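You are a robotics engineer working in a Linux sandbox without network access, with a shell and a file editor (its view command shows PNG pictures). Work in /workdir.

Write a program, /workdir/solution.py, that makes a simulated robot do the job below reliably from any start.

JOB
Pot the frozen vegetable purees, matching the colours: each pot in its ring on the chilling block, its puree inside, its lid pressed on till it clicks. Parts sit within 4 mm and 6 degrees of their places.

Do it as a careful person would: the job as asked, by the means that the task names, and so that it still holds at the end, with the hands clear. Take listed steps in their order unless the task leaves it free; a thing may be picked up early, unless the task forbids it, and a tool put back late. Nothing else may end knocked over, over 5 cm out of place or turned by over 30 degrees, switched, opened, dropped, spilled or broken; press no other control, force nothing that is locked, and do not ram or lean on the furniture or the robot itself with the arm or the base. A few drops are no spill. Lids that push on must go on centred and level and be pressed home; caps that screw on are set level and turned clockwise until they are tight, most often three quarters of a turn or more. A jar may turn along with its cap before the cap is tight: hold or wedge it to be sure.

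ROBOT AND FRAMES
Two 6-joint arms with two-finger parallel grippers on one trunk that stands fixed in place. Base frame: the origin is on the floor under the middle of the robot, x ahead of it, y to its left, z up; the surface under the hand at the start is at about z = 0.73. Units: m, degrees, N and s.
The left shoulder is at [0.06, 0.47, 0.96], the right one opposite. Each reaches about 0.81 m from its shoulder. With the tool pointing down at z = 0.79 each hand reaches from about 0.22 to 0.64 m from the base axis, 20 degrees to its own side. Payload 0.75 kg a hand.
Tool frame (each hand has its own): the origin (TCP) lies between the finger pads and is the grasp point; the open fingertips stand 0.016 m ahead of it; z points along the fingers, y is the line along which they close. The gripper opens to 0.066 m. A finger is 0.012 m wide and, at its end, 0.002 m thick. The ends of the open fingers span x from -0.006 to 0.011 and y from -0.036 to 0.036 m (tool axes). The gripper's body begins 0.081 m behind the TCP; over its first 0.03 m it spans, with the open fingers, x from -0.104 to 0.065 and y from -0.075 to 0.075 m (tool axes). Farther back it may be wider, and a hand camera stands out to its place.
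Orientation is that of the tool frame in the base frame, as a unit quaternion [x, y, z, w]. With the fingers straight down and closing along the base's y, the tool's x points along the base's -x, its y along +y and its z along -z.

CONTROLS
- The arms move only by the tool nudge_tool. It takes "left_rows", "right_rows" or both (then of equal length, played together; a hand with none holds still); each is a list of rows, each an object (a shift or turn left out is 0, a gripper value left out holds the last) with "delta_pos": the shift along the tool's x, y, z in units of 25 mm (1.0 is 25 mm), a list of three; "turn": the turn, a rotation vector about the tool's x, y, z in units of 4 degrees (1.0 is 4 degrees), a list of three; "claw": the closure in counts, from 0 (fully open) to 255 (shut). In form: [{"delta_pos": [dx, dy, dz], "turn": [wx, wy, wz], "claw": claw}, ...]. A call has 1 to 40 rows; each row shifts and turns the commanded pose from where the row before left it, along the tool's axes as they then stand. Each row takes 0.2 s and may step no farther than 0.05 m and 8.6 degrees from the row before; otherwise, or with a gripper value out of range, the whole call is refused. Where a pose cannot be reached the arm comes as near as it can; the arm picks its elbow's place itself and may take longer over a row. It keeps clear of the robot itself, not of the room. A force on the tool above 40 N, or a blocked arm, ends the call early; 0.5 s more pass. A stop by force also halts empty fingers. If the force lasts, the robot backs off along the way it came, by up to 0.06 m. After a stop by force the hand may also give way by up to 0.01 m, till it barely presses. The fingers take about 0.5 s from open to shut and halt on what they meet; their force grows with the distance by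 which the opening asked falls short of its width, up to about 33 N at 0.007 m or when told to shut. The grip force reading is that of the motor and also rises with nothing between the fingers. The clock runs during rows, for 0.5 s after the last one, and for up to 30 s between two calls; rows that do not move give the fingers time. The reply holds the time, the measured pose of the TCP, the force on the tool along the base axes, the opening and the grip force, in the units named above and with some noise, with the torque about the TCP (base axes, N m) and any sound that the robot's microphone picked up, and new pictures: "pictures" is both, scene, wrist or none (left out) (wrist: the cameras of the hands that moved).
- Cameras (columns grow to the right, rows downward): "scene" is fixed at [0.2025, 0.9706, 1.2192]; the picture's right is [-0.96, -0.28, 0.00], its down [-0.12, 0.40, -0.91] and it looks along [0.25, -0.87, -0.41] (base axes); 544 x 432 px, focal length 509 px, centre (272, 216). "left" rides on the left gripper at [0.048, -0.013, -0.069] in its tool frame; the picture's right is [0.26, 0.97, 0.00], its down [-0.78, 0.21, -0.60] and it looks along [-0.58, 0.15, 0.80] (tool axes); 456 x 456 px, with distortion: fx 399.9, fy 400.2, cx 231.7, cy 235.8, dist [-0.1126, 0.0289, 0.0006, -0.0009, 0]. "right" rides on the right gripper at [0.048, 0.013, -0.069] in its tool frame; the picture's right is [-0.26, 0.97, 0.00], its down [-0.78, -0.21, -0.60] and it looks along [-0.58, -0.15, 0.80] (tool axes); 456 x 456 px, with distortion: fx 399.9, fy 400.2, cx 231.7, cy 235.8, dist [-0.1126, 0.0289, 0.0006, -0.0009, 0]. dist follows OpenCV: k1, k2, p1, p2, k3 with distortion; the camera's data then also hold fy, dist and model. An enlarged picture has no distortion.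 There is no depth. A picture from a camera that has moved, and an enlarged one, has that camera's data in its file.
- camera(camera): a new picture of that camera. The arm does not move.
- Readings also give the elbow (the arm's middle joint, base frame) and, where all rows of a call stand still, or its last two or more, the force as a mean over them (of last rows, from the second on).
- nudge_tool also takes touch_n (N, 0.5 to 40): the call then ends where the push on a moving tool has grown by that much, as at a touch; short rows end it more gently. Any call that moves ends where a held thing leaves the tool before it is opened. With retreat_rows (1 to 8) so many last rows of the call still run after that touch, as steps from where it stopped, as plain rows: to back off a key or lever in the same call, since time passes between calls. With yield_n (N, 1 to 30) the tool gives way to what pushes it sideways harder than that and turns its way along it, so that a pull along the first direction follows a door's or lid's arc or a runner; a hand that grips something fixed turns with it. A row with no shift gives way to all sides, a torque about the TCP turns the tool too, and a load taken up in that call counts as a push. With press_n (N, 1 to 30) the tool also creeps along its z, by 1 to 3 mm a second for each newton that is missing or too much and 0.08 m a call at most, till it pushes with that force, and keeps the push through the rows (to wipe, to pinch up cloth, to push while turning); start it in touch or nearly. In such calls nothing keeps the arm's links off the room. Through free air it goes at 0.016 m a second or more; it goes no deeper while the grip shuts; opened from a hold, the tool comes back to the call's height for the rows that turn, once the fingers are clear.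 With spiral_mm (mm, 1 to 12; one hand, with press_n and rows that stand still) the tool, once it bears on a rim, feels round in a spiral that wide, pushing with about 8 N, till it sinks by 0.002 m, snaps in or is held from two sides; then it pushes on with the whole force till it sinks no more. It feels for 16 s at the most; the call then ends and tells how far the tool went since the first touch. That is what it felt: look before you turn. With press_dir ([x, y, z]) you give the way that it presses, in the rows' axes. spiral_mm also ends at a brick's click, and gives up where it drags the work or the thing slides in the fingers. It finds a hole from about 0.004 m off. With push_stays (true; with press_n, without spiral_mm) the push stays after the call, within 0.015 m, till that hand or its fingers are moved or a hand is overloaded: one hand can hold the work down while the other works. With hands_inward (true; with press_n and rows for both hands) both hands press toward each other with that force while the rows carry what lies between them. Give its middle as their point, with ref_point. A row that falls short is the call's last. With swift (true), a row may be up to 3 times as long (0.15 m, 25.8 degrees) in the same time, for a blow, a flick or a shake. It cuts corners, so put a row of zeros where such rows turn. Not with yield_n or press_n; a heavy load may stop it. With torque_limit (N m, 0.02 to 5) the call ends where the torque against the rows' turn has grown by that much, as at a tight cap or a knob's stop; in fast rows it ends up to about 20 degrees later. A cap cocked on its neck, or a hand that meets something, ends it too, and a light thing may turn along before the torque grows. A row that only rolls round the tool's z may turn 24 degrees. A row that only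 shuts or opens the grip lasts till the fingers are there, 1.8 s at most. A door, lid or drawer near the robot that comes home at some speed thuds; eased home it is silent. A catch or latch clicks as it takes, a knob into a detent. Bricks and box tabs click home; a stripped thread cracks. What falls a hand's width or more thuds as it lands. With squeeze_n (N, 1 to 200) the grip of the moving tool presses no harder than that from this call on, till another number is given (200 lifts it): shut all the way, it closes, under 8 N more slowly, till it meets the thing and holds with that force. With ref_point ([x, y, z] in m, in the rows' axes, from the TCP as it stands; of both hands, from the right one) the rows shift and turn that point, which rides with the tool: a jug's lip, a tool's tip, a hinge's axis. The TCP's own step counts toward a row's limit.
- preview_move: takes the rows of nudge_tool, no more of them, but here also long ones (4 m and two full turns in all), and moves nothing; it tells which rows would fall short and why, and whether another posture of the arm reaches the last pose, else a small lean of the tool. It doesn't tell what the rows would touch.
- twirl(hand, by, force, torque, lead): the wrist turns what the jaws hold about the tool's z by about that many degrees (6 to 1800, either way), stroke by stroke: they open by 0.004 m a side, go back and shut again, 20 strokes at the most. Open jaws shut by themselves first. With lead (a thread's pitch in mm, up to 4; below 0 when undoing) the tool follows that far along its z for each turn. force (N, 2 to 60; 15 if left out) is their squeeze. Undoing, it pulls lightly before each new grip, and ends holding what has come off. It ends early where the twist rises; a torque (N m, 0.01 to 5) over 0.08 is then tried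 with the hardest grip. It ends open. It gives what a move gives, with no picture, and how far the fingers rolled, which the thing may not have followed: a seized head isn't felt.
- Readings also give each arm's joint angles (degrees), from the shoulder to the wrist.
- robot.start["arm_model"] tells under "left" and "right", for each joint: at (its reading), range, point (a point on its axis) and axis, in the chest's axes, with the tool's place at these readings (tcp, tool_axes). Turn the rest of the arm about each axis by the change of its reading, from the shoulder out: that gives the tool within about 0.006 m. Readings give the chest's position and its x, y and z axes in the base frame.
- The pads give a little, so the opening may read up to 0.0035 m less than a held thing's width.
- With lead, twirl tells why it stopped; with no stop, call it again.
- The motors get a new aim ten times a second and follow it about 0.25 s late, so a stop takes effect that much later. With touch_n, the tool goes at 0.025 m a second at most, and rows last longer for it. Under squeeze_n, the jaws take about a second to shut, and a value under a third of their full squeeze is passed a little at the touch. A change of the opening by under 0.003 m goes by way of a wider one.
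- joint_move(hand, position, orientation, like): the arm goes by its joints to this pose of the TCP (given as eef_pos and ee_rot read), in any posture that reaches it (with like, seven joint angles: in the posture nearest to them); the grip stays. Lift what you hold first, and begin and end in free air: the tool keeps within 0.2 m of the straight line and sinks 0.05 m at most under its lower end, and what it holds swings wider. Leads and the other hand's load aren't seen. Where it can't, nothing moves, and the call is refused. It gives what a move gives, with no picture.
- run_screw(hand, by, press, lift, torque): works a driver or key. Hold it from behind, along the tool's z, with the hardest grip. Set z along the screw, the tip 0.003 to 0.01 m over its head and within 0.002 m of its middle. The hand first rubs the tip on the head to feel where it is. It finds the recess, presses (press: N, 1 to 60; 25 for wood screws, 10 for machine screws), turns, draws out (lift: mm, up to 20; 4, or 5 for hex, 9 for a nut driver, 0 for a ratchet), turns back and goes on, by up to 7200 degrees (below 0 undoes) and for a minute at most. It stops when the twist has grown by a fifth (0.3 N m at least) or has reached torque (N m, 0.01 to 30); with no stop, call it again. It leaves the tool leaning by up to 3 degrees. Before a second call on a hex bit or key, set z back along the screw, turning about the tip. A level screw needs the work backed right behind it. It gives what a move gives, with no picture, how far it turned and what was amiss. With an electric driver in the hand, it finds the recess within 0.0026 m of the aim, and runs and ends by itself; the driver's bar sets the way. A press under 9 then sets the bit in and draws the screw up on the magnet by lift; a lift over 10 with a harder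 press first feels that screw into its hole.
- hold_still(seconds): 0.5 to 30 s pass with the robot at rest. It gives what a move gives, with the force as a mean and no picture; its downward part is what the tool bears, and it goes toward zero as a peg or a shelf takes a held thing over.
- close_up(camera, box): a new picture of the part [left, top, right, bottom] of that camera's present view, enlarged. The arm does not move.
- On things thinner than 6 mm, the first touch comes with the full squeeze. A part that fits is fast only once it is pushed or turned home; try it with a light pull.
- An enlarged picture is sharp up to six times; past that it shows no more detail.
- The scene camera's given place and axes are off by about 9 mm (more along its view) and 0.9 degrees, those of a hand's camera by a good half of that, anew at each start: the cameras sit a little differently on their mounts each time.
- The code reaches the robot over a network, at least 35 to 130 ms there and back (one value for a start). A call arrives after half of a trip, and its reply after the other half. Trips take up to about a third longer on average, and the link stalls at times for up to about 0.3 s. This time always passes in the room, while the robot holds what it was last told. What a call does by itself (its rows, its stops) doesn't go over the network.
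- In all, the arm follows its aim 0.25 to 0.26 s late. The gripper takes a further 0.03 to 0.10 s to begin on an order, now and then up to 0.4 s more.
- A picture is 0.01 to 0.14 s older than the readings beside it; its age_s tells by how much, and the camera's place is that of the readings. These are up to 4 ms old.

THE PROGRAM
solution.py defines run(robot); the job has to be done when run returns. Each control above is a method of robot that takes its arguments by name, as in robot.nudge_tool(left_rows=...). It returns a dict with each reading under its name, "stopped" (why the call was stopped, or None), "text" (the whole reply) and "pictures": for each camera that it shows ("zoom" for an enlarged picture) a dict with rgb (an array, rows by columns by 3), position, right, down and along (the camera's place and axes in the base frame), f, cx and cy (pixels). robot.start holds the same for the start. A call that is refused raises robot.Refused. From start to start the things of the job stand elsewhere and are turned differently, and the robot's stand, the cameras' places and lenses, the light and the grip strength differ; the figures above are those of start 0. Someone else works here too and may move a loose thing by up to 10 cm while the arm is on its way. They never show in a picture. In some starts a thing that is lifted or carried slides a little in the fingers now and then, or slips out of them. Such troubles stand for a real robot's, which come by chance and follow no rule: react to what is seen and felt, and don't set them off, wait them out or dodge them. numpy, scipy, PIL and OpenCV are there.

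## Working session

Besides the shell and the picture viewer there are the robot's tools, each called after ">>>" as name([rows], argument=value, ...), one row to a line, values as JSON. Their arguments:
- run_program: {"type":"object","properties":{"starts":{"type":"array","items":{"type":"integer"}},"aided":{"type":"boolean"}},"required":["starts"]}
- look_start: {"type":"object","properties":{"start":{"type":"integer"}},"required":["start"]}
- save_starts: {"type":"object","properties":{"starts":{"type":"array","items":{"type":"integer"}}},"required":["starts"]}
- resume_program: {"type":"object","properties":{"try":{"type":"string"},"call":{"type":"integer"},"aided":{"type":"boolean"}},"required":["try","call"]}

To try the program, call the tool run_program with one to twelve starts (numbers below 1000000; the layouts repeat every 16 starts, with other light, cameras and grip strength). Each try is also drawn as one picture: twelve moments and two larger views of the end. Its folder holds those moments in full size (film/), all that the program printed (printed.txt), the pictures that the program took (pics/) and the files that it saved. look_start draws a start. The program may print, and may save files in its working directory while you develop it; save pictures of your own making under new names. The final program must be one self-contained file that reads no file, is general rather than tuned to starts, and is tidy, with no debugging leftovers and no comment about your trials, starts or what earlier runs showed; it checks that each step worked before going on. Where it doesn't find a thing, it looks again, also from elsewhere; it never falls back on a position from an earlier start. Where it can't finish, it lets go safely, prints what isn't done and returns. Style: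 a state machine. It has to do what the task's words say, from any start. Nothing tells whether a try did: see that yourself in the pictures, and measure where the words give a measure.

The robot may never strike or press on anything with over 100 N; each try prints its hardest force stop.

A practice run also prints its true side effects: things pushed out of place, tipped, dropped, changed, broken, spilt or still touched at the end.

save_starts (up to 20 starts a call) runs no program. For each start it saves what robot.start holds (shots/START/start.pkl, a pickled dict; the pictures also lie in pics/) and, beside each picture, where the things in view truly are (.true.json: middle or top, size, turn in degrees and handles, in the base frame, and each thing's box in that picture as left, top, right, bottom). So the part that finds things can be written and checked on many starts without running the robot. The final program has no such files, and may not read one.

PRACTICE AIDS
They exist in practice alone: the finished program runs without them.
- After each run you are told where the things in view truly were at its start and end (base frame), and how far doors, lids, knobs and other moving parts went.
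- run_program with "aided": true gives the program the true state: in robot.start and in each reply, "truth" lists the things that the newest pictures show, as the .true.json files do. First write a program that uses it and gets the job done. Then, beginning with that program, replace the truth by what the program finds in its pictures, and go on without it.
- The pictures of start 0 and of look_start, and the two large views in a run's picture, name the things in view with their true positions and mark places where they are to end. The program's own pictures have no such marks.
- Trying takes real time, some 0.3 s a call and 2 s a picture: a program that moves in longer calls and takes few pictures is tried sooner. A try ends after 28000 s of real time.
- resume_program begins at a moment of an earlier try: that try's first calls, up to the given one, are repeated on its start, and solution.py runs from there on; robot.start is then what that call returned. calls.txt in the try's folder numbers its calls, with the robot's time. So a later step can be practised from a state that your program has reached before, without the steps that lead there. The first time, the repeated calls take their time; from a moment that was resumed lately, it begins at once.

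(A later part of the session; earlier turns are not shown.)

```bash
cd /workdir; cat src/g_job.py
```

```text
# ---------------------------------------------------------------- the job

class State(Enum):
    SURVEY = auto()
    CHOOSE = auto()
    SEARCH = auto()
    APPROACH = auto()
    GRASP = auto()
    CARRY = auto()
    AIM = auto()
    INSERT = auto()
    HOOK = auto()
    PRESS = auto()
    CENTRE = auto()
    SET_ASIDE = auto()
    VERIFY = auto()
    RECOVER = auto()
    FIND_BLOCK = auto()
    INSPECT = auto()
    DONE = auto()


class OutOfReach(Trouble):
    """No hand can get to where it is wanted."""


# Places of the hand for looking over the table: distance from the shoulder and outward bearing in degrees.
SURVEY_STATIONS = ((0.34, 12), (0.58, 7), (0.62, -3), (0.62, -18), (0.62, -38), (0.62, -62), (0.34, -20))
SEARCH_PLACES = [np.array([x, y, BOARD_Z]) for x in (0.27, 0.43, 0.59, 0.74) for y in np.arange(-0.54, 0.55, 0.18)
                 if card_distance(np.array([x, y, TABLE_Z])) > 0]
CARRY_Z = 0.812    # of a carried part's underside
PUREE_DROP_Z = 0.771  # of a puree's underside when it is let go, with the fingertips well over the pot's rim
LOOK_Z = 0.96      # of the camera for a close look
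MOST_SETBACKS = 12  # for any one part
SNAGS_PER_HOLD = 2  # after more, the part is set aside and grasped anew
CENTRED = 0.0012    # a closed pot this near the middle of its ring has its puree within 4 mm of it too


class Job:
    """The state machine. Each state's method does one step, checks it, and returns the next state."""

    def __init__(self, robot):
        self.robot = robot
        self.calibration = Calibration()
        self.bench = Bench(self.calibration)
        self.hands = [Hand(robot, side, self.calibration) for side in SHOULDERS]
        self.hand = None    # the one at work; the other is parked
        self.shape, self.colour = None, None  # of the part in work
        self.move = None
        self.origin = None  # the part in work as it stood
        self.held = None    # the same in tool axes, while the hand holds it
        self.snags = 0      # setbacks since it was taken
        self.clicked = set()  # names of lids
        self.centrings = Counter()
        self.block_misses = 0
        self.setbacks = Counter()
        self.blocked = {}    # name: how many parts were seated when no hand could take it
        self.shunned = defaultdict(list)  # name: poses of the hand at which something went wrong

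    @property
    def name(self):
        return name_of(self.shape, self.colour) if self.shape else "survey"

    def run(self):
        state = State.SURVEY
        while state is not State.DONE and sum(self.setbacks.values()) < 8 * MOST_SETBACKS:
            try:
                state = getattr(self, state.name.lower())()
            except (Trouble, self.robot.Refused) as trouble:
                print(f"{self.name}, {state.name.lower()}: {trouble}")
                self.setbacks[self.name] += 1
                state = State.RECOVER
        self.finish()

    # ---- helpers

    @property
    def seat(self):
        """The part in work as deep in its seat as the hand takes it."""
        return self.bench.goal(self.shape, self.colour, PUREE_DROP_Z if self.shape is PUREE else self.shape.seat_z)

    @property
    def hold(self):
        """The hold that the hand is posed by: a lid is dipped, and a part is set aside as it hangs."""
        if not self.move.to_seat:
            return replace(self.held, axis=self.move.hold.axis)
        return self.held.turned(about_y(-LID_DIP) @ self.held.axis) if self.shape is LID else self.held

    def planner(self):
        return Planner(self.bench, (self.name, name_of(POT, self.colour)), self.shunned[self.name])

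    @staticmethod
    def station(hand, distance, azimuth, z=1.06):
        angle = azimuth * DEG * hand.outward
        position = SHOULDERS[hand.side] * [1, 1, 0] + [distance * np.cos(angle), distance * np.sin(angle), z]
        return position, leaning(angle + 20 * DEG * hand.outward, 34 * DEG)

    def use(self, hand):
        """Parks the other hand, if that one was at work."""
        if self.hand not in (None, hand):
            self.hand.travel(self.station(self.hand, *SURVEY_STATIONS[0]))
        self.hand = hand

    def take_handiest(self, option, hands):
        """Sets the hand to work whose option, a cost and a way of doing something, is best; returns that way."""
        cost, way, hand = min(((*option(hand), hand) for hand in hands), key=lambda o: o[0] + 3 * (o[2] is not self.hand))
        if cost == np.inf:
            raise OutOfReach("no hand can get there")
        self.use(hand)
        return way

    def look(self):
        """A view in which what the hand holds counts as being in the way."""
        view = self.hand.look()
        return view.without([self.held.moved(view.pose).body(0.002)]) if self.held else view

    def observe(self, target, eye_z=LOOK_Z, hands=None, near=None, unlike=()):
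        """Takes the handiest camera over a place and returns its view."""
        planner, laden = Planner(self.bench, shunned=[*self.shunned[self.name], *unlike]), self.held is not None
        pose = self.take_handiest(lambda hand: planner.viewpoint(hand, target, eye_z, near, laden),
                                  [self.hand] if laden else hands or self.hands)
        self.hand.travel(pose, None if laden else FULL_OPENING)
        return self.look()

    def check_block(self, view, *hidden):
        found = self.bench.track_block(view.without(part.body(0.002) for part in hidden))
        view.set_pose(self.calibration.true_pose(view.side, view.reading))
        self.block_misses = 0 if found else self.block_misses + 1
        if not found:
            raise Trouble("the block is not where it was")

    def check_hold(self):
        """Measures how the part sits in the fingers; returns the view."""
        if not self.hand.grips(self.shape):
            raise Trouble("the part has left the fingers")
        view = self.hand.look()
        margin = None if self.shape is PUREE else 8  # a held puree does not show how it leans
        expected = self.held.moved(view.pose)
        sighting = find_part(view, expected, 0.003, margin, least=0.6) or find_part(view, expected, 0.015, margin, least=0.45)
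        if sighting is None:
            raise Trouble("the part does not show between the fingers")
        hold = sighting.part.relative_to(view.pose)
        note("  hold", (hold.middle - self.held.middle) * 1000, angle_between(hold.axis, self.held.axis) / DEG, sighting.quality)
        self.held = hold
        return view

    def take_aim(self):
        """Measures the hold and, over the block, the block's place, in one picture."""
        view = self.check_hold()
        if self.move.to_seat:
            self.check_block(view, self.held.moved(view.pose))

    def pose_over_goal(self, foot_z, beyond=0.0):
        """The hand's pose that has the held part over its goal, or so far beyond it, with its underside at this height."""
        goal = self.bench.goal(self.shape, self.colour, foot_z) if self.move.to_seat else self.move.goal
        rise = 0.0 if self.move.to_seat else foot_z - goal.foot[2]
        position, tool = hand_pose(self.hold, goal, self.move.heading)
        return position + about_z(self.move.heading) @ [beyond, 0, rise], tool

    def lower_to(self, foot_z, beyond=0.0, **limits):
        """Lowers the held part over its goal; returns how far above that height it stays."""
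        short = self.hand.lower(self.pose_over_goal(foot_z, beyond), self.held.foot, **limits)
        note("lower", self.hand.miss(self.pose_over_goal(foot_z, beyond), self.held.foot) @ about_z(self.move.heading) * 1000, self.hand.reply[f"{self.hand.side}_force"])
        return short

    def close_on_part(self):
        """Finds the part once more from just above, and shuts the fingers on it."""
        hand, move, shape = self.hand, self.move, self.shape
        hand.travel(raised(hand_pose(move.hold, self.origin, move.heading), 0.06, self.origin.axis))
        sighting = find_part(hand.look(), self.origin, 0.012)
        if sighting is None:
            raise Trouble("it does not show under the hand")
        note("  hover", (sighting.part.middle - self.origin.middle) * 1000, sighting.quality)
        self.origin = sighting.part
        pose = hand_pose(move.hold, self.origin, move.heading)
        hand.line_up(raised(pose, shape.height - shape.grip_height + 0.008, self.origin.axis), 0.002)
        if hand.lower(pose) > 0.004:
            raise Trouble("the fingers met something on the way down")
        note("  down", hand.miss(pose) * 1000, hand.joints / DEG)
        hold = self.origin.relative_to(hand.pose)
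        hand.set_fingers(0.0)
        if not hand.grips(shape):
            raise Trouble("the fingers did not close on it")
        self.held, self.snags = replace(hold, middle=hold.middle * [1, 0, 1], axis=unit(hold.axis * [1, 0, 1])), 0

    def let_go(self):
        """Lowers what the hand holds until it rests on something, and opens the fingers."""
        hand = self.hand
        lowest = raised(hand.pose, TABLE_Z - self.held.moved(hand.pose).foot[2])
        for gap in np.r_[hand.miss(lowest)[2] - 0.01:0:-0.01, 0]:
            if hand.lower(raised(lowest, gap)) > 0.005:
                break
        self.release()

    def release(self):
        self.bench.last_seen[self.name], self.held = self.held.moved(self.hand.pose).middle, None
        self.hand.set_fingers(FULL_OPENING)
        self.hand.glide(raised(self.hand.pose, 0.06))

    # ---- states

    def survey(self):
        """Looks over the table with each hand, finding its camera's mount, the block and the parts."""
        again = self.setbacks["survey"]
        self.calibration.forget()
        for hand in self.hands:
            hand.jump(self.station(hand, *SURVEY_STATIONS[0]))
        self.hand, shots = None, []
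        for hand in self.hands:
            self.use(hand)
            pictures = []
            for distance, azimuth in SURVEY_STATIONS:
                hand.travel(self.station(hand, distance - 0.02 * again, azimuth - 5 * again), FULL_OPENING)
                pictures.append(hand.picture())
            hand.mount, support = locate_camera([hand.view(picture) for picture in pictures], hand.given_mount)
            if support < 0.7:
                raise Trouble("the fingers do not show clearly")
            if not any([self.bench.find_block(hand.view(picture), not self.calibration.block.any()) for picture in pictures]):
                raise Trouble("the block does not show")
            for eye_z, turn in ((1.04, 15), (0.97, 70), (0.92, 25)):
                middle = on_block(self.calibration.block, np.zeros(3))
                near = inverse(hand.side, (middle, leaning(bearing(hand.side, middle) + turn * DEG * hand.outward, 0.7)))
                hand.travel(Planner(self.bench).viewpoint(hand, middle, eye_z, near)[1])
                pictures.append(hand.picture())
                if not self.bench.find_block(hand.view(pictures[-1]), anew=False):
                    self.check_block(hand.view(pictures[-1]))
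            shots += [(hand, picture) for picture in pictures]
        views = [hand.view(picture) for hand, picture in shots]
        self.bench.read_rings(views)
        self.bench.update(views)
        note("survey", self.calibration.block, len(self.bench.loose))
        return State.CHOOSE

    def choose(self):
        """Picks the next part in the card's order: the pots, then the purees, then the lids."""
        for (stage, self.shape), self.colour in product(enumerate(SHAPES), COLOURS):
            ready = stage == 0 or name_of(SHAPES[stage - 1], self.colour) in self.bench.seated
            waits = self.blocked.get(self.name) == len(self.bench.seated) or self.setbacks[self.name] >= MOST_SETBACKS
            if ready and not waits and self.name not in self.bench.seated:
                return State.APPROACH if self.name in self.bench.loose else State.SEARCH
        return State.INSPECT

    def search(self):
        """Looks for a missing part: in its seat if it was near there, where it was last seen, and all over the table."""
        last = self.bench.last_seen.get(self.name)
        if last is not None and flat_distance(last, self.seat.middle) < 0.08:
            if self.bench.confirm(self.look_at_seat(self.shape), self.shape, self.colour):
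                return State.VERIFY
        height = 1.05 - 0.03 * (self.setbacks[self.name] % 3)
        looks = [] if last is None else [(np.r_[last[:2], BOARD_Z], eye_z) for eye_z in (height, LOOK_Z)]
        places = list(SEARCH_PLACES)
        while places:
            anchor = self.hand.pose[0] if not looks else looks[-1][0] if last is None else (looks[-1][0] + 2 * last) / 3
            looks.append((places.pop(int(np.argmin([flat_distance(place, anchor) for place in places]))), height))
        taken = []
        for place, eye_z in looks:
            with suppress(OutOfReach):
                if self.name in self.bench.update([self.observe(place, eye_z, unlike=taken[-1:])]):
                    return State.CHOOSE
                taken.append(self.hand.pose)
        self.setbacks[self.name] += MOST_SETBACKS // 2
        raise Trouble("it is nowhere to be seen")

    def approach(self):
        """Looks closely at the part and its neighbours, and plans its move by what shows."""
        part = self.bench.loose[self.name]
        idea = self.planner().sketch(self.hands, part, self.seat)
        if idea.cost < np.inf:
            view = self.observe(part.face, hands=[idea.hand], near=idea.hand.joints_for(hand_pose(idea.hold, part, idea.heading)))
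        else:
            view = self.observe(part.face)
        if self.name not in self.bench.update([view]) and not self.bench.refind(view, part, 0.015):
            del self.bench.loose[self.name]
            raise Trouble("it is not where it was")
        self.origin, planner = self.bench.loose[self.name], self.planner()
        self.move = planner.plan(self.hand, self.hands, self.origin, self.seat)
        if self.move.cost < np.inf:
            note("plan", self.name, self.origin.middle, (self.origin.middle - part.middle) * 1000, "tilt", self.origin.tilt / DEG, self.hand.side, self.move.cost,
                 "lean", angle_between(self.move.hold.axis, -UP) / DEG, self.move.heading / DEG, self.move.to_seat or self.move.goal.middle)
            return State.GRASP
        if planner.sketch([hand for hand in self.hands if hand is not self.hand], self.origin, self.seat).cost < np.inf:
            raise Trouble("this hand cannot take it")
        self.blocked[self.name] = len(self.bench.seated)
        note("!!! blocked", self.name, self.origin.middle, self.origin.axis)
        return State.CHOOSE

    def grasp(self):
        """Takes the part and lifts it."""
        self.close_on_part()
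        del self.bench.loose[self.name]
        self.hand.glide(raised(self.hand.pose, max(CARRY_Z - self.origin.foot[2], 0.03)))
        self.check_hold()
        return State.CARRY

    def carry(self):
        """Takes the part over its goal; after a setback, by way of a fresh look at its seat."""
        if self.move.to_seat:
            if self.setbacks[self.name]:
                self.look_at_seat(self.shape)
            self.move.goal = self.seat
        cost, self.move.heading = self.planner().best_heading(self.hand, self.hold, self.move.goal)
        if cost == np.inf:
            self.snags = max(self.snags, SNAGS_PER_HOLD)
            raise Trouble("it cannot be set down as it is held")
        self.hand.travel(self.pose_over_goal(CARRY_Z))
        return State.AIM

    def aim(self):
        """Lines the part up just over its goal, by fresh pictures."""
        to_seat = self.move.to_seat
        entry_z = self.shape.entry_z if to_seat else self.move.goal.foot[2]
        beyond = -LID_SHORT if to_seat and self.shape is LID else 0.0
        self.calibration.loosen_block(0.0006)
        self.take_aim()
        self.hand.glide(self.pose_over_goal(entry_z + 0.012, beyond))
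        self.take_aim()
        self.hand.line_up(self.pose_over_goal(entry_z + 0.004, beyond), 0.0012 if to_seat else 0.003, self.held.foot)
        note("lined", self.hand.miss(self.pose_over_goal(entry_z + 0.004, beyond), self.held.foot) * 1000, self.hand.joints / DEG)
        return State.SET_ASIDE if not to_seat else State.HOOK if self.shape is LID else State.INSERT

    def insert(self):
        """Lowers a pot into its ring, or a puree into its pot's mouth, and lets go."""
        shape = self.shape
        release_z = shape.seat_z
        if shape is PUREE:
            grip_height = (FINGER_CORNER - self.held.foot) @ self.held.axis
            release_z = PUREE_DROP_Z + np.clip(shape.grip_height - grip_height, -0.002, 0.006)
        if self.lower_to(shape.entry_z - 0.007) > 0.0045 or self.lower_to(release_z) > 0.0045:
            raise Trouble("it does not go down all the way")
        self.release()
        return State.VERIFY

    def hook(self):
        """Hooks a lid's low edge over the rim and slips it on, as far as the pot can give way in its ring, and lets go."""
        hand, clicks = self.hand, self.hand.clicks
        play = RING_INNER - POT.radius - self.bench.off_centre(self.seat) @ about_z(self.move.heading)[:, 0]
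        self.calibration.loosen_block(0.001)
        self.lower_to(RIM_Z - 0.004, -LID_SHORT, tries=2)
        if self.lower_to(RIM_Z - 0.009, play + 0.0005, tries=6, step=0.005) > 0.005:
            raise Trouble("it does not slip over the rim")
        hand.ease_off()
        if hand.clicks > clicks:
            self.clicked.add(self.name)
        self.release()
        return State.VERIFY

    def press(self):
        """Presses a lid that sits level on its pot with the shut fingertips, until it clicks."""
        planner = self.planner()
        pose = self.take_handiest(lambda hand: planner.pressing(hand, self.origin), self.hands)
        self.hand.travel(raised(pose, 0.03), opening=0.0)
        self.hand.line_up(raised(pose, 0.007), 0.002)
        self.hand.lower(pose, tries=2)
        self.calibration.loosen_block(0.001)
        note("  touch", self.hand.miss(pose) * 1000)
        if not self.hand.push((17, 27)):
            raise Trouble("it did not click")
        self.clicked.add(self.name)
        return State.VERIFY

    def centre(self):
        """Takes a closed pot by its lid and, without lifting it, slides it to the middle of its ring."""
        self.centrings[self.name] += 1
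        planner = self.planner()
        self.move = self.take_handiest(lambda hand: ((move := planner.leg(hand, self.origin, self.origin)).cost, move), self.hands)
        self.close_on_part()
        try:
            self.take_aim()
            for _ in range(6):
                miss = self.bench.off_centre(self.held.moved(self.hand.pose))
                note("  centre", miss * 1000)
                if np.linalg.norm(miss) < 0.0005:
                    break
                self.hand.inch(miss)
        finally:
            self.release()
        return State.VERIFY

    def set_aside(self):
        if self.lower_to(self.move.goal.foot[2]) > 0.015:
            raise Trouble("it does not go down all the way")
        self.bench.note(self.move.goal)
        self.release()
        return State.CHOOSE

    def look_at_seat(self, shape):
        """Looks at a seat, and measures the block and any open pot there."""
        seat = self.bench.goal(shape, self.colour, shape.seat_z)
        view = self.observe(seat.top)
        self.check_block(view, seat)
        if self.held and shape is not POT and not self.bench.measure_pot(view, self.colour):
            raise Trouble("its pot does not show")
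        return view

    def verify(self):
        """Checks by a slanting look, or by two, that the part sits where it belongs."""
        for _ in range(2):
            view = self.look_at_seat(self.shape)
            self.origin = self.bench.confirm(view, self.shape, self.colour)
            if self.origin is None:
                self.shunned[self.name].append(self.hand.pose)
            elif self.shape is LID and self.name not in self.clicked:
                return State.PRESS
            else:
                self.bench.seat(self.origin)
                centred = self.shape is not LID or np.linalg.norm(self.bench.off_centre(self.origin)) < CENTRED
                return State.CHOOSE if centred or self.centrings[self.name] >= 2 else State.CENTRE
        self.bench.refind(view, self.bench.goal(self.shape, self.colour, self.shape.entry_z - 0.005), 0.03)
        raise Trouble("it does not sit in its place")

    def recover(self):
        """Gets the hand out of the work and decides how to go on."""
        if self.shape is None:
            return State.SURVEY if self.setbacks["survey"] < 5 else State.DONE
        hand, self.snags = self.hand, self.snags + 1
        self.shunned[self.name].append(hand.pose)
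        if self.held is not None and not hand.grips(self.shape):
            self.held, self.bench.last_seen[self.name] = None, hand.pose[0]
        if self.held is not None and self.snags > 2 * SNAGS_PER_HOLD + 1:
            self.let_go()
        hand.glide(raised(hand.pose, max(0.86 - hand.pose[0][2], 0.01)), opening=None if self.held else FULL_OPENING)
        hand.jump(raised(hand.pose, 0.01))
        if self.block_misses > 1:
            return State.FIND_BLOCK
        if self.held is None:
            return State.CHOOSE
        if self.snags > SNAGS_PER_HOLD:
            self.move.to_seat = False
            self.move.goal = self.planner().spot_for(hand, self.hold, self.hands, self.seat) or self.origin
        return State.CARRY

    def find_block(self):
        """Looks for the block from high above, first where it stood and then around that place."""
        middle = on_block(self.calibration.block, np.zeros(3))
        for place in middle + np.vstack([np.zeros(3), circle(0.07, count=5)]):
            with suppress(OutOfReach):
                if self.bench.find_block(self.observe(place, 1.08), anew=True, least=0.4):
                    self.block_misses = 0
                    return State.CARRY if self.held else State.CHOOSE
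        raise Trouble("the block does not show")

    def inspect(self):
        """Looks once more at each lid, and strikes off any that three looks do not show in its place."""
        self.shape, view = LID, None
        for self.colour in COLOURS:
            looks = 0
            while self.name in self.bench.seated and not (view and self.bench.confirm(view, LID, self.colour)):
                if looks == 3:
                    del self.bench.seated[self.name]
                    self.setbacks[self.name] = MOST_SETBACKS
                    break
                view, looks = self.look_at_seat(LID), looks + 1
                self.shunned[self.name].append(self.hand.pose)
        return State.DONE

    def finish(self):
        """Lets go of anything held, parks the hand and tells what is not done."""
        with suppress(Trouble, self.robot.Refused):
            if self.held:
                self.let_go()
        with suppress(Trouble, self.robot.Refused):
            self.use(None)
        undone = [name_of(shape, colour) for shape, colour in product(SHAPES, COLOURS)
                  if name_of(shape, colour) not in self.bench.seated]
        print("Not done: " + ", ".join(undone) if undone else "All six pots are filled and their lids have clicked.")


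def run(robot):
    Job(robot).run()
```

```bash
cd /workdir; cat src/a_base.py src/b_view.py
```

```text
"""Pots six frozen purees: each pot in its ring, its puree inside, its lid pressed on.

The hands work leaning outward with their cameras on top, so that each camera looks down between
its fingers. Every part is found and measured as a solid of revolution fitted to picture edges.
A part that no single arm can both fetch and deliver is set down between the arms and taken anew.
Units are metres and radians; poses are (position, rotation matrix) pairs in the base frame.
"""
from collections import Counter, defaultdict
from contextlib import suppress
from copy import copy
from dataclasses import dataclass, field, replace
from enum import Enum, auto
from functools import cache
from itertools import product

import cv2
import numpy as np
from scipy.optimize import linear_sum_assignment
from scipy.spatial.transform import Rotation

DEG = np.pi / 180
UP = np.array([0.0, 0.0, 1.0])

# ---------------------------------------------------------------- the work

TABLE_Z = 0.730
BOARD_Z = 0.739
BOARDS = [(np.array([0.533, y]), np.array([0.142, 0.140])) for y in (0.305, -0.305)]  # middle and half size
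WALL_Y = -0.632
CARD_FOOT_X, CARD_HALF_WIDTH, CARD_LEAN = 0.683, 0.215, 27 * DEG
BLOCK_Z = 0.750
BLOCK_HALF = np.array([0.125, 0.085])
RING_CENTRES = np.array([[x, y, 0.0] for y in (0.0421, -0.0421) for x in (0.0823, 0.0, -0.0823)])
RING_OUTER, RING_INNER = 0.0345, 0.0276
COLOURS = ("red", "green", "orange", "purple", "white", "yellow")  # in the instruction card's order
HUES = {"red": 0.0, "orange": 23.0, "yellow": 47.0, "green": 100.0, "purple": 288.0}


@dataclass(frozen=True)
class Shape:
    """A solid of revolution; heights on it count from its underside."""
    name: str
    radius: float
    height: float
    profile: tuple      # (radius, height) of the circles whose hull it is, from the bottom up
    marks: tuple        # (radius, height) of the circles that show on its top
    cavity: tuple       # its radius and the heights of its mouth and its floor, if there is one
    grip_height: float  # where the lowest corner of the fingertips goes
    entry_z: float      # z of its underside where it enters its seat,
    seat_z: float       # and where it then rests


POT = Shape("pot", 0.0255, 0.044, ((0.0235, 0.0), (0.0255, 0.003), (0.0255, 0.0425), (0.0245, 0.044)),
            marks=(), cavity=(0.02235, 0.044, 0.003), grip_height=0.028, entry_z=0.750, seat_z=0.736)
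PUREE = Shape("puree", 0.0195, 0.031, ((0.018, 0.0), (0.0195, 0.004), (0.0195, 0.0265), (0.0181, 0.031)),
              marks=((0.0181, 0.031),), cavity=(), grip_height=0.016, entry_z=0.780, seat_z=0.739)
LID = Shape("lid", 0.0287, 0.0155, ((0.0287, 0.0), (0.0287, 0.013), (0.027, 0.0155)),
            marks=((0.0194, 0.0155), (0.0210, 0.0155)), cavity=(0.0258, 0.0, 0.012),
            grip_height=0.003, entry_z=0.783, seat_z=0.769)
SHAPES = (POT, PUREE, LID)
FILLED_POT = replace(POT, marks=((0.02235, 0.044),), cavity=())
RIM_Z = POT.seat_z + POT.height
CLOSED_Z = 0.7835  # of the top of a lid that has clicked
LID_DIP, LID_SHORT = 8 * DEG, 0.004  # a lid comes down with its near edge low and short of the pot, to hook it on

# ---------------------------------------------------------------- the robot

SHOULDERS = {"left": np.array([0.06, 0.47, 0.96]), "right": np.array([0.06, -0.47, 0.96])}
UPPER_ARM, FOREARM, HAND_LENGTH, ELBOW_BEND = 0.3059, 0.300, 0.1998, 11.31 * DEG
FULL_OPENING = 0.066
# The edge of one finger as its camera sees it, in tool axes, with y counted from the pad.
FINGER_EDGE = np.array([[0.0144, 0.0171, -0.0189], [0.0075, 0.0016, 0.016], [0.0075, 0.0, 0.016],
                        [-0.0025, 0.0, 0.016], [-0.0185, 0.0044, -0.0289]])
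FINGER_ROOT = np.array([[x, y, -0.050] for x in (0.028, -0.027) for y in (0.007, 0.028)])
FINGER_CORNER = np.array([-0.0025, 0.0, 0.016])
# Points on the open hand, in tool axes, each with the room it needs around it.
HAND_HULL = np.array([[x, side * y, z, room] for side in (1, -1) for xs, ys, z, room in (
    ((-0.005, 0.008), (0.035,), 0.016, 0.001),              # fingertips
    ((-0.012, 0.012), (0.036, 0.044), -0.006, 0.003),       # fingers
    ((-0.019, 0.015), (0.038, 0.051), -0.028, 0.003),
    ((-0.028, 0.028), (0.040, 0.061), -0.050, 0.005),
    ((-0.024, 0.033), (0.015, 0.045, 0.076), -0.075, 0.008),  # rail
    ((-0.104, -0.08, -0.055), (0.007, 0.022), -0.097, 0.010),  # housing
    ((-0.114,), (0.007, 0.022), -0.122, 0.010),
    ((0.066,), (0.022,), -0.075, 0.010),                    # camera
    ((-0.045, 0.045), (0.035,), -0.200, 0.010),             # wrist
) for x in xs for y in ys])
PLATFORM_X, PLATFORM_Z = 0.19, 0.85


# ---------------------------------------------------------------- geometry

def unit(v):
    return v / np.linalg.norm(v, axis=-1, keepdims=True)


def rotation(vector):
    return cv2.Rodrigues(np.array(vector, float))[0]


def rotation_vector(matrix):
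    return Rotation.from_matrix(matrix).as_rotvec()


def about_y(a):
    c, s = np.cos(a), np.sin(a)
    return np.array([[c, 0, s], [0, 1, 0], [-s, 0, c]])


def about_z(a):
    c, s = np.cos(a), np.sin(a)
    return np.array([[c, -s, 0], [s, c, 0], [0, 0, 1]])


def cross(a, b):
    return np.array([a[1] * b[2] - a[2] * b[1], a[2] * b[0] - a[0] * b[2], a[0] * b[1] - a[1] * b[0]])


def angle_between(a, b):
    return np.arctan2(np.linalg.norm(cross(a, b)), np.dot(a, b))


def swing(a, b):
    """The shortest rotation that takes direction a to direction b."""
    normal = cross(a, b) + [1e-12, 0, 0]
    return rotation(unit(normal) * angle_between(a, b))


def circle(radius, height=0.0, count=72):
    a = np.linspace(0, 2 * np.pi, count, endpoint=False)
    return np.column_stack([radius * np.cos(a), radius * np.sin(a), np.full(count, height)])


def flat_distance(a, b):
    return float(np.hypot(a[0] - b[0], a[1] - b[1]))


def raised(pose, rise, direction=UP):
    return pose[0] + rise * direction, pose[1]


def leaning(heading, lean):
    """Tool axes for fingers that point down and, by `lean`, toward `heading`, with the camera on top."""
    return about_z(heading) @ about_y(-lean) @ np.diag([1.0, -1.0, -1.0])


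def box_distance(points, middle, half):
    """How far points lie outside a level rectangle; below zero inside it."""
    beyond = np.abs(points[..., :2] - middle) - half
    return np.linalg.norm(np.maximum(beyond, 0), axis=-1) + np.minimum(beyond.max(axis=-1), 0)


def ground_under(place):
    return BOARD_Z if min(box_distance(place, *board) for board in BOARDS) < 0 else TABLE_Z


def card_distance(points):
    """How far points lie in front of the instruction card, or beside it."""
    ahead = CARD_FOOT_X + (points[..., 2] - TABLE_Z) * np.tan(CARD_LEAN) - points[..., 0]
    return np.maximum(ahead * np.cos(CARD_LEAN), np.abs(points[..., 1]) - CARD_HALF_WIDTH)


def wall_distance(points):
    return points[..., 1] - WALL_Y


def hull_at(pose):
    return HAND_HULL[:, :3] @ pose[1].T + pose[0]


# ---------------------------------------------------------------- kinematics

def bearing(side, point):
    offset = point - SHOULDERS[side]
    return np.arctan2(offset[1], offset[0])


def chain(side, q):
    """The six joint axes, a point on each, and the tool's pose, at joint angles q."""
    waist = about_z(q[0])
    shoulder = SHOULDERS[side]
    elbow = shoulder + waist @ about_y(q[1] + ELBOW_BEND) @ UP * UPPER_ARM
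    forearm = waist @ about_y(q[1] + q[2])
    wrist = elbow + forearm[:, 2] * FOREARM
    rolled = forearm @ about_z(q[3])
    tool = rolled @ about_y(q[4]) @ about_z(q[5])
    axes = np.array([UP, waist[:, 1], waist[:, 1], forearm[:, 2], rolled[:, 1], tool[:, 2]])
    return axes, np.array([shoulder, shoulder, elbow, wrist, wrist, wrist]), (wrist + HAND_LENGTH * tool[:, 2], tool)


def forward(side, q):
    return chain(side, q)[2]


def jacobian(side, q):
    axes, points, (tcp, _) = chain(side, q)
    return np.vstack([np.cross(axes, tcp - points).T, axes.T])


def arm_angles(out, up):
    """Shoulder and elbow angles that put the wrist so far out from and above the shoulder."""
    bend = np.arccos(np.clip((out ** 2 + up ** 2 - UPPER_ARM ** 2 - FOREARM ** 2) / (2 * UPPER_ARM * FOREARM), -1, 1))
    rise = np.arctan2(out, up) - np.arctan2(FOREARM * np.sin(bend), UPPER_ARM + FOREARM * np.cos(bend))
    return rise - ELBOW_BEND, bend + ELBOW_BEND


def inverse(side, pose):
    """Joint angles for a pose; beyond reach, the arm is stretched toward it."""
    position, tool = pose
    wrist = position - HAND_LENGTH * tool[:, 2] - SHOULDERS[side]
    waist = np.arctan2(wrist[1], wrist[0])
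    shoulder, elbow = arm_angles(np.hypot(wrist[0], wrist[1]), wrist[2])
    m = (about_z(waist) @ about_y(shoulder + elbow)).T @ tool
    return np.array([waist, shoulder, elbow, np.arctan2(m[1, 2], m[0, 2]),
                     np.arccos(np.clip(m[2, 2], -1, 1)), np.arctan2(m[2, 1], -m[2, 0])])


class Calibration:
    """Running estimate of where the block stands and of how both arms' readings differ from the truth.

    Each arm's error is linear in joint offsets, joint sag, and offsets of its hand and its base.
    """
    TERMS = 22
    UNMODELLED = np.diag(np.r_[[0.0004] * 3, [0.15 * DEG] * 3, [1e-6] * 3] ** 2)

    def __init__(self):
        self.forget()

    def forget(self):
        self.state = np.zeros(2 * self.TERMS + 3)
        self.spread = np.eye(len(self.state))

    @property
    def block(self):
        return self.state[-3:]

    def release_block(self, guess):
        """Forgets the block's place and starts again from a rough (x, y, yaw)."""
        self.state[-3:] = guess
        self.spread[-3:], self.spread[:, -3:] = 0, 0
        self.spread[-3:, -3:] = np.diag([0.03 ** 2, 0.03 ** 2, (10 * DEG) ** 2])

    def loosen_block(self, shift):
        """Allows for the block having been nudged by about this much."""
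        self.spread[-3:, -3:] += np.diag([shift, shift, shift / 0.17]) ** 2

    def sensitivity(self, side, reading):
        """The map from the state to the hand's shift, the hand's turn and the block's place."""
        position, tool = reading
        joints = jacobian(side, inverse(side, reading))
        eye, zero = np.eye(3), np.zeros((3, 3))
        terms = np.hstack([joints * [0.012, 0.012, 0.012, 0.035, 0.035, 0.035], (joints * joints[2])[:, 1:5] * 0.02,
                           np.vstack([tool * 0.002, zero]), np.vstack([zero, tool * 0.015]),
                           np.vstack([eye * 0.003, zero]),
                           np.vstack([np.cross(eye, position - SHOULDERS[side]).T, eye]) * 0.006])
        matrix = np.zeros((9, len(self.state)))
        first = 0 if side == "left" else self.TERMS
        matrix[:6, first:first + self.TERMS] = terms
        matrix[6:, -3:] = eye
        return matrix

    def expect(self, side, reading):
        matrix = self.sensitivity(side, reading)
        return matrix @ self.state, matrix @ self.spread @ matrix.T + self.UNMODELLED

    def absorb(self, side, reading, fitted, fitted_spread):
        """Takes in a picture's fit that began from `expect`."""
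        expected, spread = self.expect(side, reading)
        gain = np.linalg.solve(spread, self.sensitivity(side, reading) @ self.spread).T
        self.state = self.state + gain @ (fitted - expected)
        self.spread = self.spread - gain @ (spread - fitted_spread) @ gain.T

    def true_pose(self, side, reading):
        error = self.sensitivity(side, reading) @ self.state
        return reading[0] + error[:3], rotation(error[3:6]) @ reading[1]

    def reading_for(self, side, pose, rounds=3):
        reading = pose
        for _ in range(rounds):
            error = self.sensitivity(side, reading) @ self.state
            reading = pose[0] - error[:3], rotation(-error[3:6]) @ pose[1]
        return reading


# ---------------------------------------------------------------- pictures

class Lens:
    """Turns one camera's pictures into pinhole pictures."""
    MARGIN = 20

    def __init__(self, picture):
        height, width = picture["rgb"].shape[:2]
        given = np.array([[picture["f"], 0, picture["cx"]], [0, picture.get("fy", picture["f"]), picture["cy"]], [0, 0, 1]])
        self.matrix = given + [[0, 0, self.MARGIN], [0, 0, self.MARGIN], [0, 0, 0]]
        size = (width + 2 * self.MARGIN, height + 2 * self.MARGIN)
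        distortion = np.array(picture.get("dist", np.zeros(5)), float)
        self.maps = cv2.initUndistortRectifyMap(given, distortion, None, self.matrix, size, cv2.CV_32FC1)
        u, v = self.maps
        self.valid = ((u > 2) & (u < width - 3) & (v > 2) & (v < height - 3)).astype(np.uint8)

    def straighten(self, rgb):
        return cv2.remap(np.asarray(rgb, np.float32), *self.maps, cv2.INTER_LINEAR, borderMode=cv2.BORDER_REPLICATE)

    def pixels(self, points):
        """Pixels of points given in camera axes."""
        depth = np.maximum(points[..., 2:], 0.002)
        return points[..., :2] / depth * np.diag(self.matrix)[:2] + self.matrix[:2, 2]


def sample(image, pixels, interpolation=cv2.INTER_LINEAR):
    grid = np.asarray(pixels, np.float32)
    if grid.ndim == 2:
        return sample(image, grid[:, None], interpolation)[:, 0]
    return cv2.remap(image, grid, None, interpolation, borderMode=cv2.BORDER_CONSTANT)


def opponent(rgb):
    """Brightness and two colour differences, the latter stressed since shadows hardly change them."""
    return cv2.transform(rgb, np.array([[0.33, 0.34, 0.33], [1.0, -1.0, 0.0], [0.5, 0.5, -1.0]], np.float32))


def finger_points(points, opening):
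    """Points of one finger, for both fingers."""
    shifted = points + [0, opening / 2, 0]
    return shifted, shifted * [1, -1, 1]


class View:
    """A hand camera's picture, where it was taken from, and which of its pixels nothing hides."""

    def __init__(self, rgb, lens, mount, side, reading, pose, opening):
        self.lens, self.mount, self.side, self.reading, self.opening = lens, mount, side, reading, opening
        self.rgb = cv2.GaussianBlur(lens.straighten(rgb), (0, 0), 0.7)
        self.channels = opponent(self.rgb)
        self.set_pose(pose)
        self.clear = lens.valid.copy()
        for finger in finger_points(np.vstack([FINGER_EDGE, FINGER_ROOT]), opening):
            self.hide(finger @ pose[1].T + pose[0])
        steps = np.linalg.norm(self.channels[::3, 1:] - self.channels[::3, :-1], axis=2)
        self.grain = max(float(np.median(steps[self.clear[::3, 1:] > 0])), 0.5)

    def set_pose(self, pose):
        self.pose = pose
        self.eye, self.axes = pose[0] + pose[1] @ self.mount[0], pose[1] @ self.mount[1]

    def pixels(self, points):
        return self.lens.pixels((points - self.eye) @ self.axes)

    def hide(self, points, margin=3):
        """Marks the convex body with these corners as being in the way."""
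        ahead = points[(points - self.eye) @ self.axes[:, 2] > 0.002]
        if len(ahead) >= 3:
            hull = cv2.convexHull(np.clip(self.pixels(ahead), -2e4, 2e4).round().astype(np.int32))
            cv2.fillConvexPoly(self.clear, hull, 0)
            cv2.polylines(self.clear, [hull], True, 0, 2 * margin)

    def without(self, bodies):
        """A copy in which these convex bodies are hidden as well."""
        other = copy(self)
        other.clear = self.clear.copy()
        for points in bodies:
            other.hide(points)
        return other

    def shows(self, pixels):
        return sample(self.clear, pixels, cv2.INTER_NEAREST) > 0

    def colours(self, points):
        pixels = self.pixels(points)
        return sample(self.rgb, pixels)[self.shows(pixels)]

    def edges(self, pixels, normals, reach):
        """Offset along each normal of the clearest edge within `reach` pixels, and its strength in grains."""
        offsets = np.arange(-reach - 1.0, reach + 1.01, 0.5)
        along = normals[:, ::-1] * [1, -1]
        line = pixels[:, None] + offsets[None, :, None] * normals[:, None]
        profile = sum(sample(self.channels, line + shift * along[:, None]) for shift in (-1.5, 0, 1.5)) / 3
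        slope = np.linalg.norm(profile[:, 2:] - profile[:, :-2], axis=2)
        inner = slope[:, 1:-1]
        peaks = (inner >= slope[:, :-2]) & (inner > slope[:, 2:]) & self.shows(line[:, 2:-2])
        best = np.argmax(peaks * inner / (1 + (offsets[2:-2] / reach) ** 2), axis=1)
        rows = np.arange(len(best))
        before, top, after = slope[rows, best], slope[rows, best + 1], slope[rows, best + 2]
        found = offsets[best + 2] + 0.25 * (before - after) / np.minimum(before - 2 * top + after, -1e-6)
        return np.clip(found, -reach, reach), peaks[rows, best] * top / self.grain


CHANCE = 0.35  # how much an arbitrary point seems to lie on an edge


@dataclass
class Fit:
    values: np.ndarray
    spread: np.ndarray
    support: dict   # per curve: the share of its visible points that lie on an edge
    seen: dict      # per curve: the share of its points that are visible
    evidence: float  # how many more points lie on clear edges than chance would have it


def fit_edges(views, curves, placement, prior, spread, reaches, start=None):
    """Adjusts parameters until a body's curves lie on picture edges.

    `placement(view, values)` gives the body's (rotation, shift) into camera axes, and
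    `curves(view, rotation, shift)` its visible curves by name, each as (points, tangents) in body axes.
    """
    values = np.array(prior if start is None else start, float)
    stiffness = np.linalg.inv(spread)
    steps = np.eye(len(values)) * 1e-5
    information, support, seen, evidence = stiffness, {}, {}, 0.0

    def pixels_at(view, trial, points):
        turn, shift = placement(view, trial)
        return view.lens.pixels(points @ turn.T + shift)

    for reach in reaches:
        rows, gaps, weights, tally = [], [], [], {}
        for view in views:
            named = curves(view, *placement(view, values))
            names = np.concatenate([[name] * len(points) for name, (points, _) in named.items()])
            points, tangents = (np.vstack(part) for part in zip(*named.values()))
            pixels = pixels_at(view, values, points)
            visible = view.shows(pixels)
            on_edge = np.zeros(len(points), bool)
            if visible.any():
                points, tangents, pixels = points[visible], tangents[visible], pixels[visible]
                normals = unit(pixels_at(view, values, points + 1e-5 * tangents) - pixels + 1e-12)[:, ::-1] * [1, -1]
                gap, strength = view.edges(pixels, normals, reach)
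                rows.append(np.column_stack([((pixels_at(view, values + step, points) - pixels) * normals).sum(1) / 1e-5
                                             for step in steps]))
                gaps.append(gap)
                weights.append(strength ** 2 / (strength ** 2 + 4.0))
                on_edge[visible] = (strength > 1.5) & (np.abs(gap) < reach / 2)
            for name in named:
                mine = names == name
                tally[name] = tally.get(name, 0) + np.array([mine.sum(), visible[mine].sum(), on_edge[mine].sum()])
        support = {name: hits / max(shown, 1) for name, (_, shown, hits) in tally.items()}
        seen = {name: shown / max(total, 1) for name, (total, shown, _) in tally.items()}
        if not rows:
            break
        slope, gap, weight = np.vstack(rows), np.concatenate(gaps), np.concatenate(weights)
        evidence = float(np.sum(weight / (1 + (2 * gap / reach) ** 4) - CHANCE))
        change = np.zeros(len(values))
        for width in (0.5, 0.3, 0.2):
            trust = weight / (1 + ((gap - slope @ change) / max(width * reach, 0.5)) ** 2)
            information = stiffness + slope.T @ (slope * trust[:, None])
            change = np.linalg.solve(information, slope.T @ (trust * gap) + stiffness @ (prior - values))
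        values = values + change
    return Fit(values, np.linalg.inv(information), support, seen, evidence)


def polyline(corners, spacing):
    """Points and tangents along straight pieces, sparing the corners."""
    points, tangents = [], []
    for a, b in zip(corners[:-1], corners[1:]):
        count = int(np.linalg.norm(b - a) / spacing)
        points.append(a + np.outer((np.arange(count) + 0.5) / max(count, 1), b - a))
        tangents.append(np.tile(unit(b - a), (count, 1)))
    return np.vstack(points), np.vstack(tangents)


@cache
def round_curve(radius, height, spacing=0.002):
    points = circle(radius, height, round(2 * np.pi * radius / spacing))
    return points, np.cross(UP, points) / radius


def locate_camera(views, given):
    """The camera's true mount, from the outline of the fingers in pictures taken at one opening."""
    fingers = [polyline(edge, 0.0012) for edge in finger_points(FINGER_EDGE, views[0].opening)]
    points, tangents = (np.vstack(part) for part in zip(*fingers))
    lens = views[0].lens
    bare = [copy(view) for view in views]
    for view in bare:
        view.clear = lens.valid
    pixels = lens.pixels((points - given[0]) @ given[1])
    outward = unit(lens.pixels((points + 1e-5 * tangents - given[0]) @ given[1]) - pixels)[:, ::-1] * [1, -1]
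    outward[len(points) // 2:] *= -1
    outward *= -np.sign(outward[len(points) // 2 - 1, 0])
    light = cv2.GaussianBlur(np.log(np.mean([view.rgb.max(2) for view in views], axis=0) + 15), (0, 0), 2)
    across, deep = np.arange(-0.016, 0.0161, 0.001), np.arange(-0.030, 0.0301, 0.002)
    best = (-np.inf, None)
    for depth in deep:
        shifts = np.array(list(product(across, across, [depth])))
        trial = lens.pixels(((points - given[0]) @ given[1])[None] - shifts[:, None])
        outside, inside = trial + 4 * outward, trial - 4 * outward
        shown = sample(lens.valid, outside, cv2.INTER_NEAREST) * sample(lens.valid, inside, cv2.INTER_NEAREST)
        score = (np.clip(sample(light, outside) - sample(light, inside), -0.6, 0.6) * shown).sum(1)
        if score.max() > best[0]:
            best = score.max(), given[1] @ shifts[score.argmax()]

    def placement(_, values):
        axes = rotation(values[3:]) @ given[1]
        return axes.T, -axes.T @ (given[0] + values[:3])

    fit = fit_edges(bare, lambda *_: {"fingers": (points, tangents)}, placement, np.zeros(6),
                    np.diag([0.01 ** 2] * 3 + [(0.3 * DEG) ** 2] * 3), (8, 5, 3, 2, 2), np.r_[best[1], 0, 0, 0])
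    return (given[0] + fit.values[:3], rotation(fit.values[3:]) @ given[1]), fit.support["fingers"]
```

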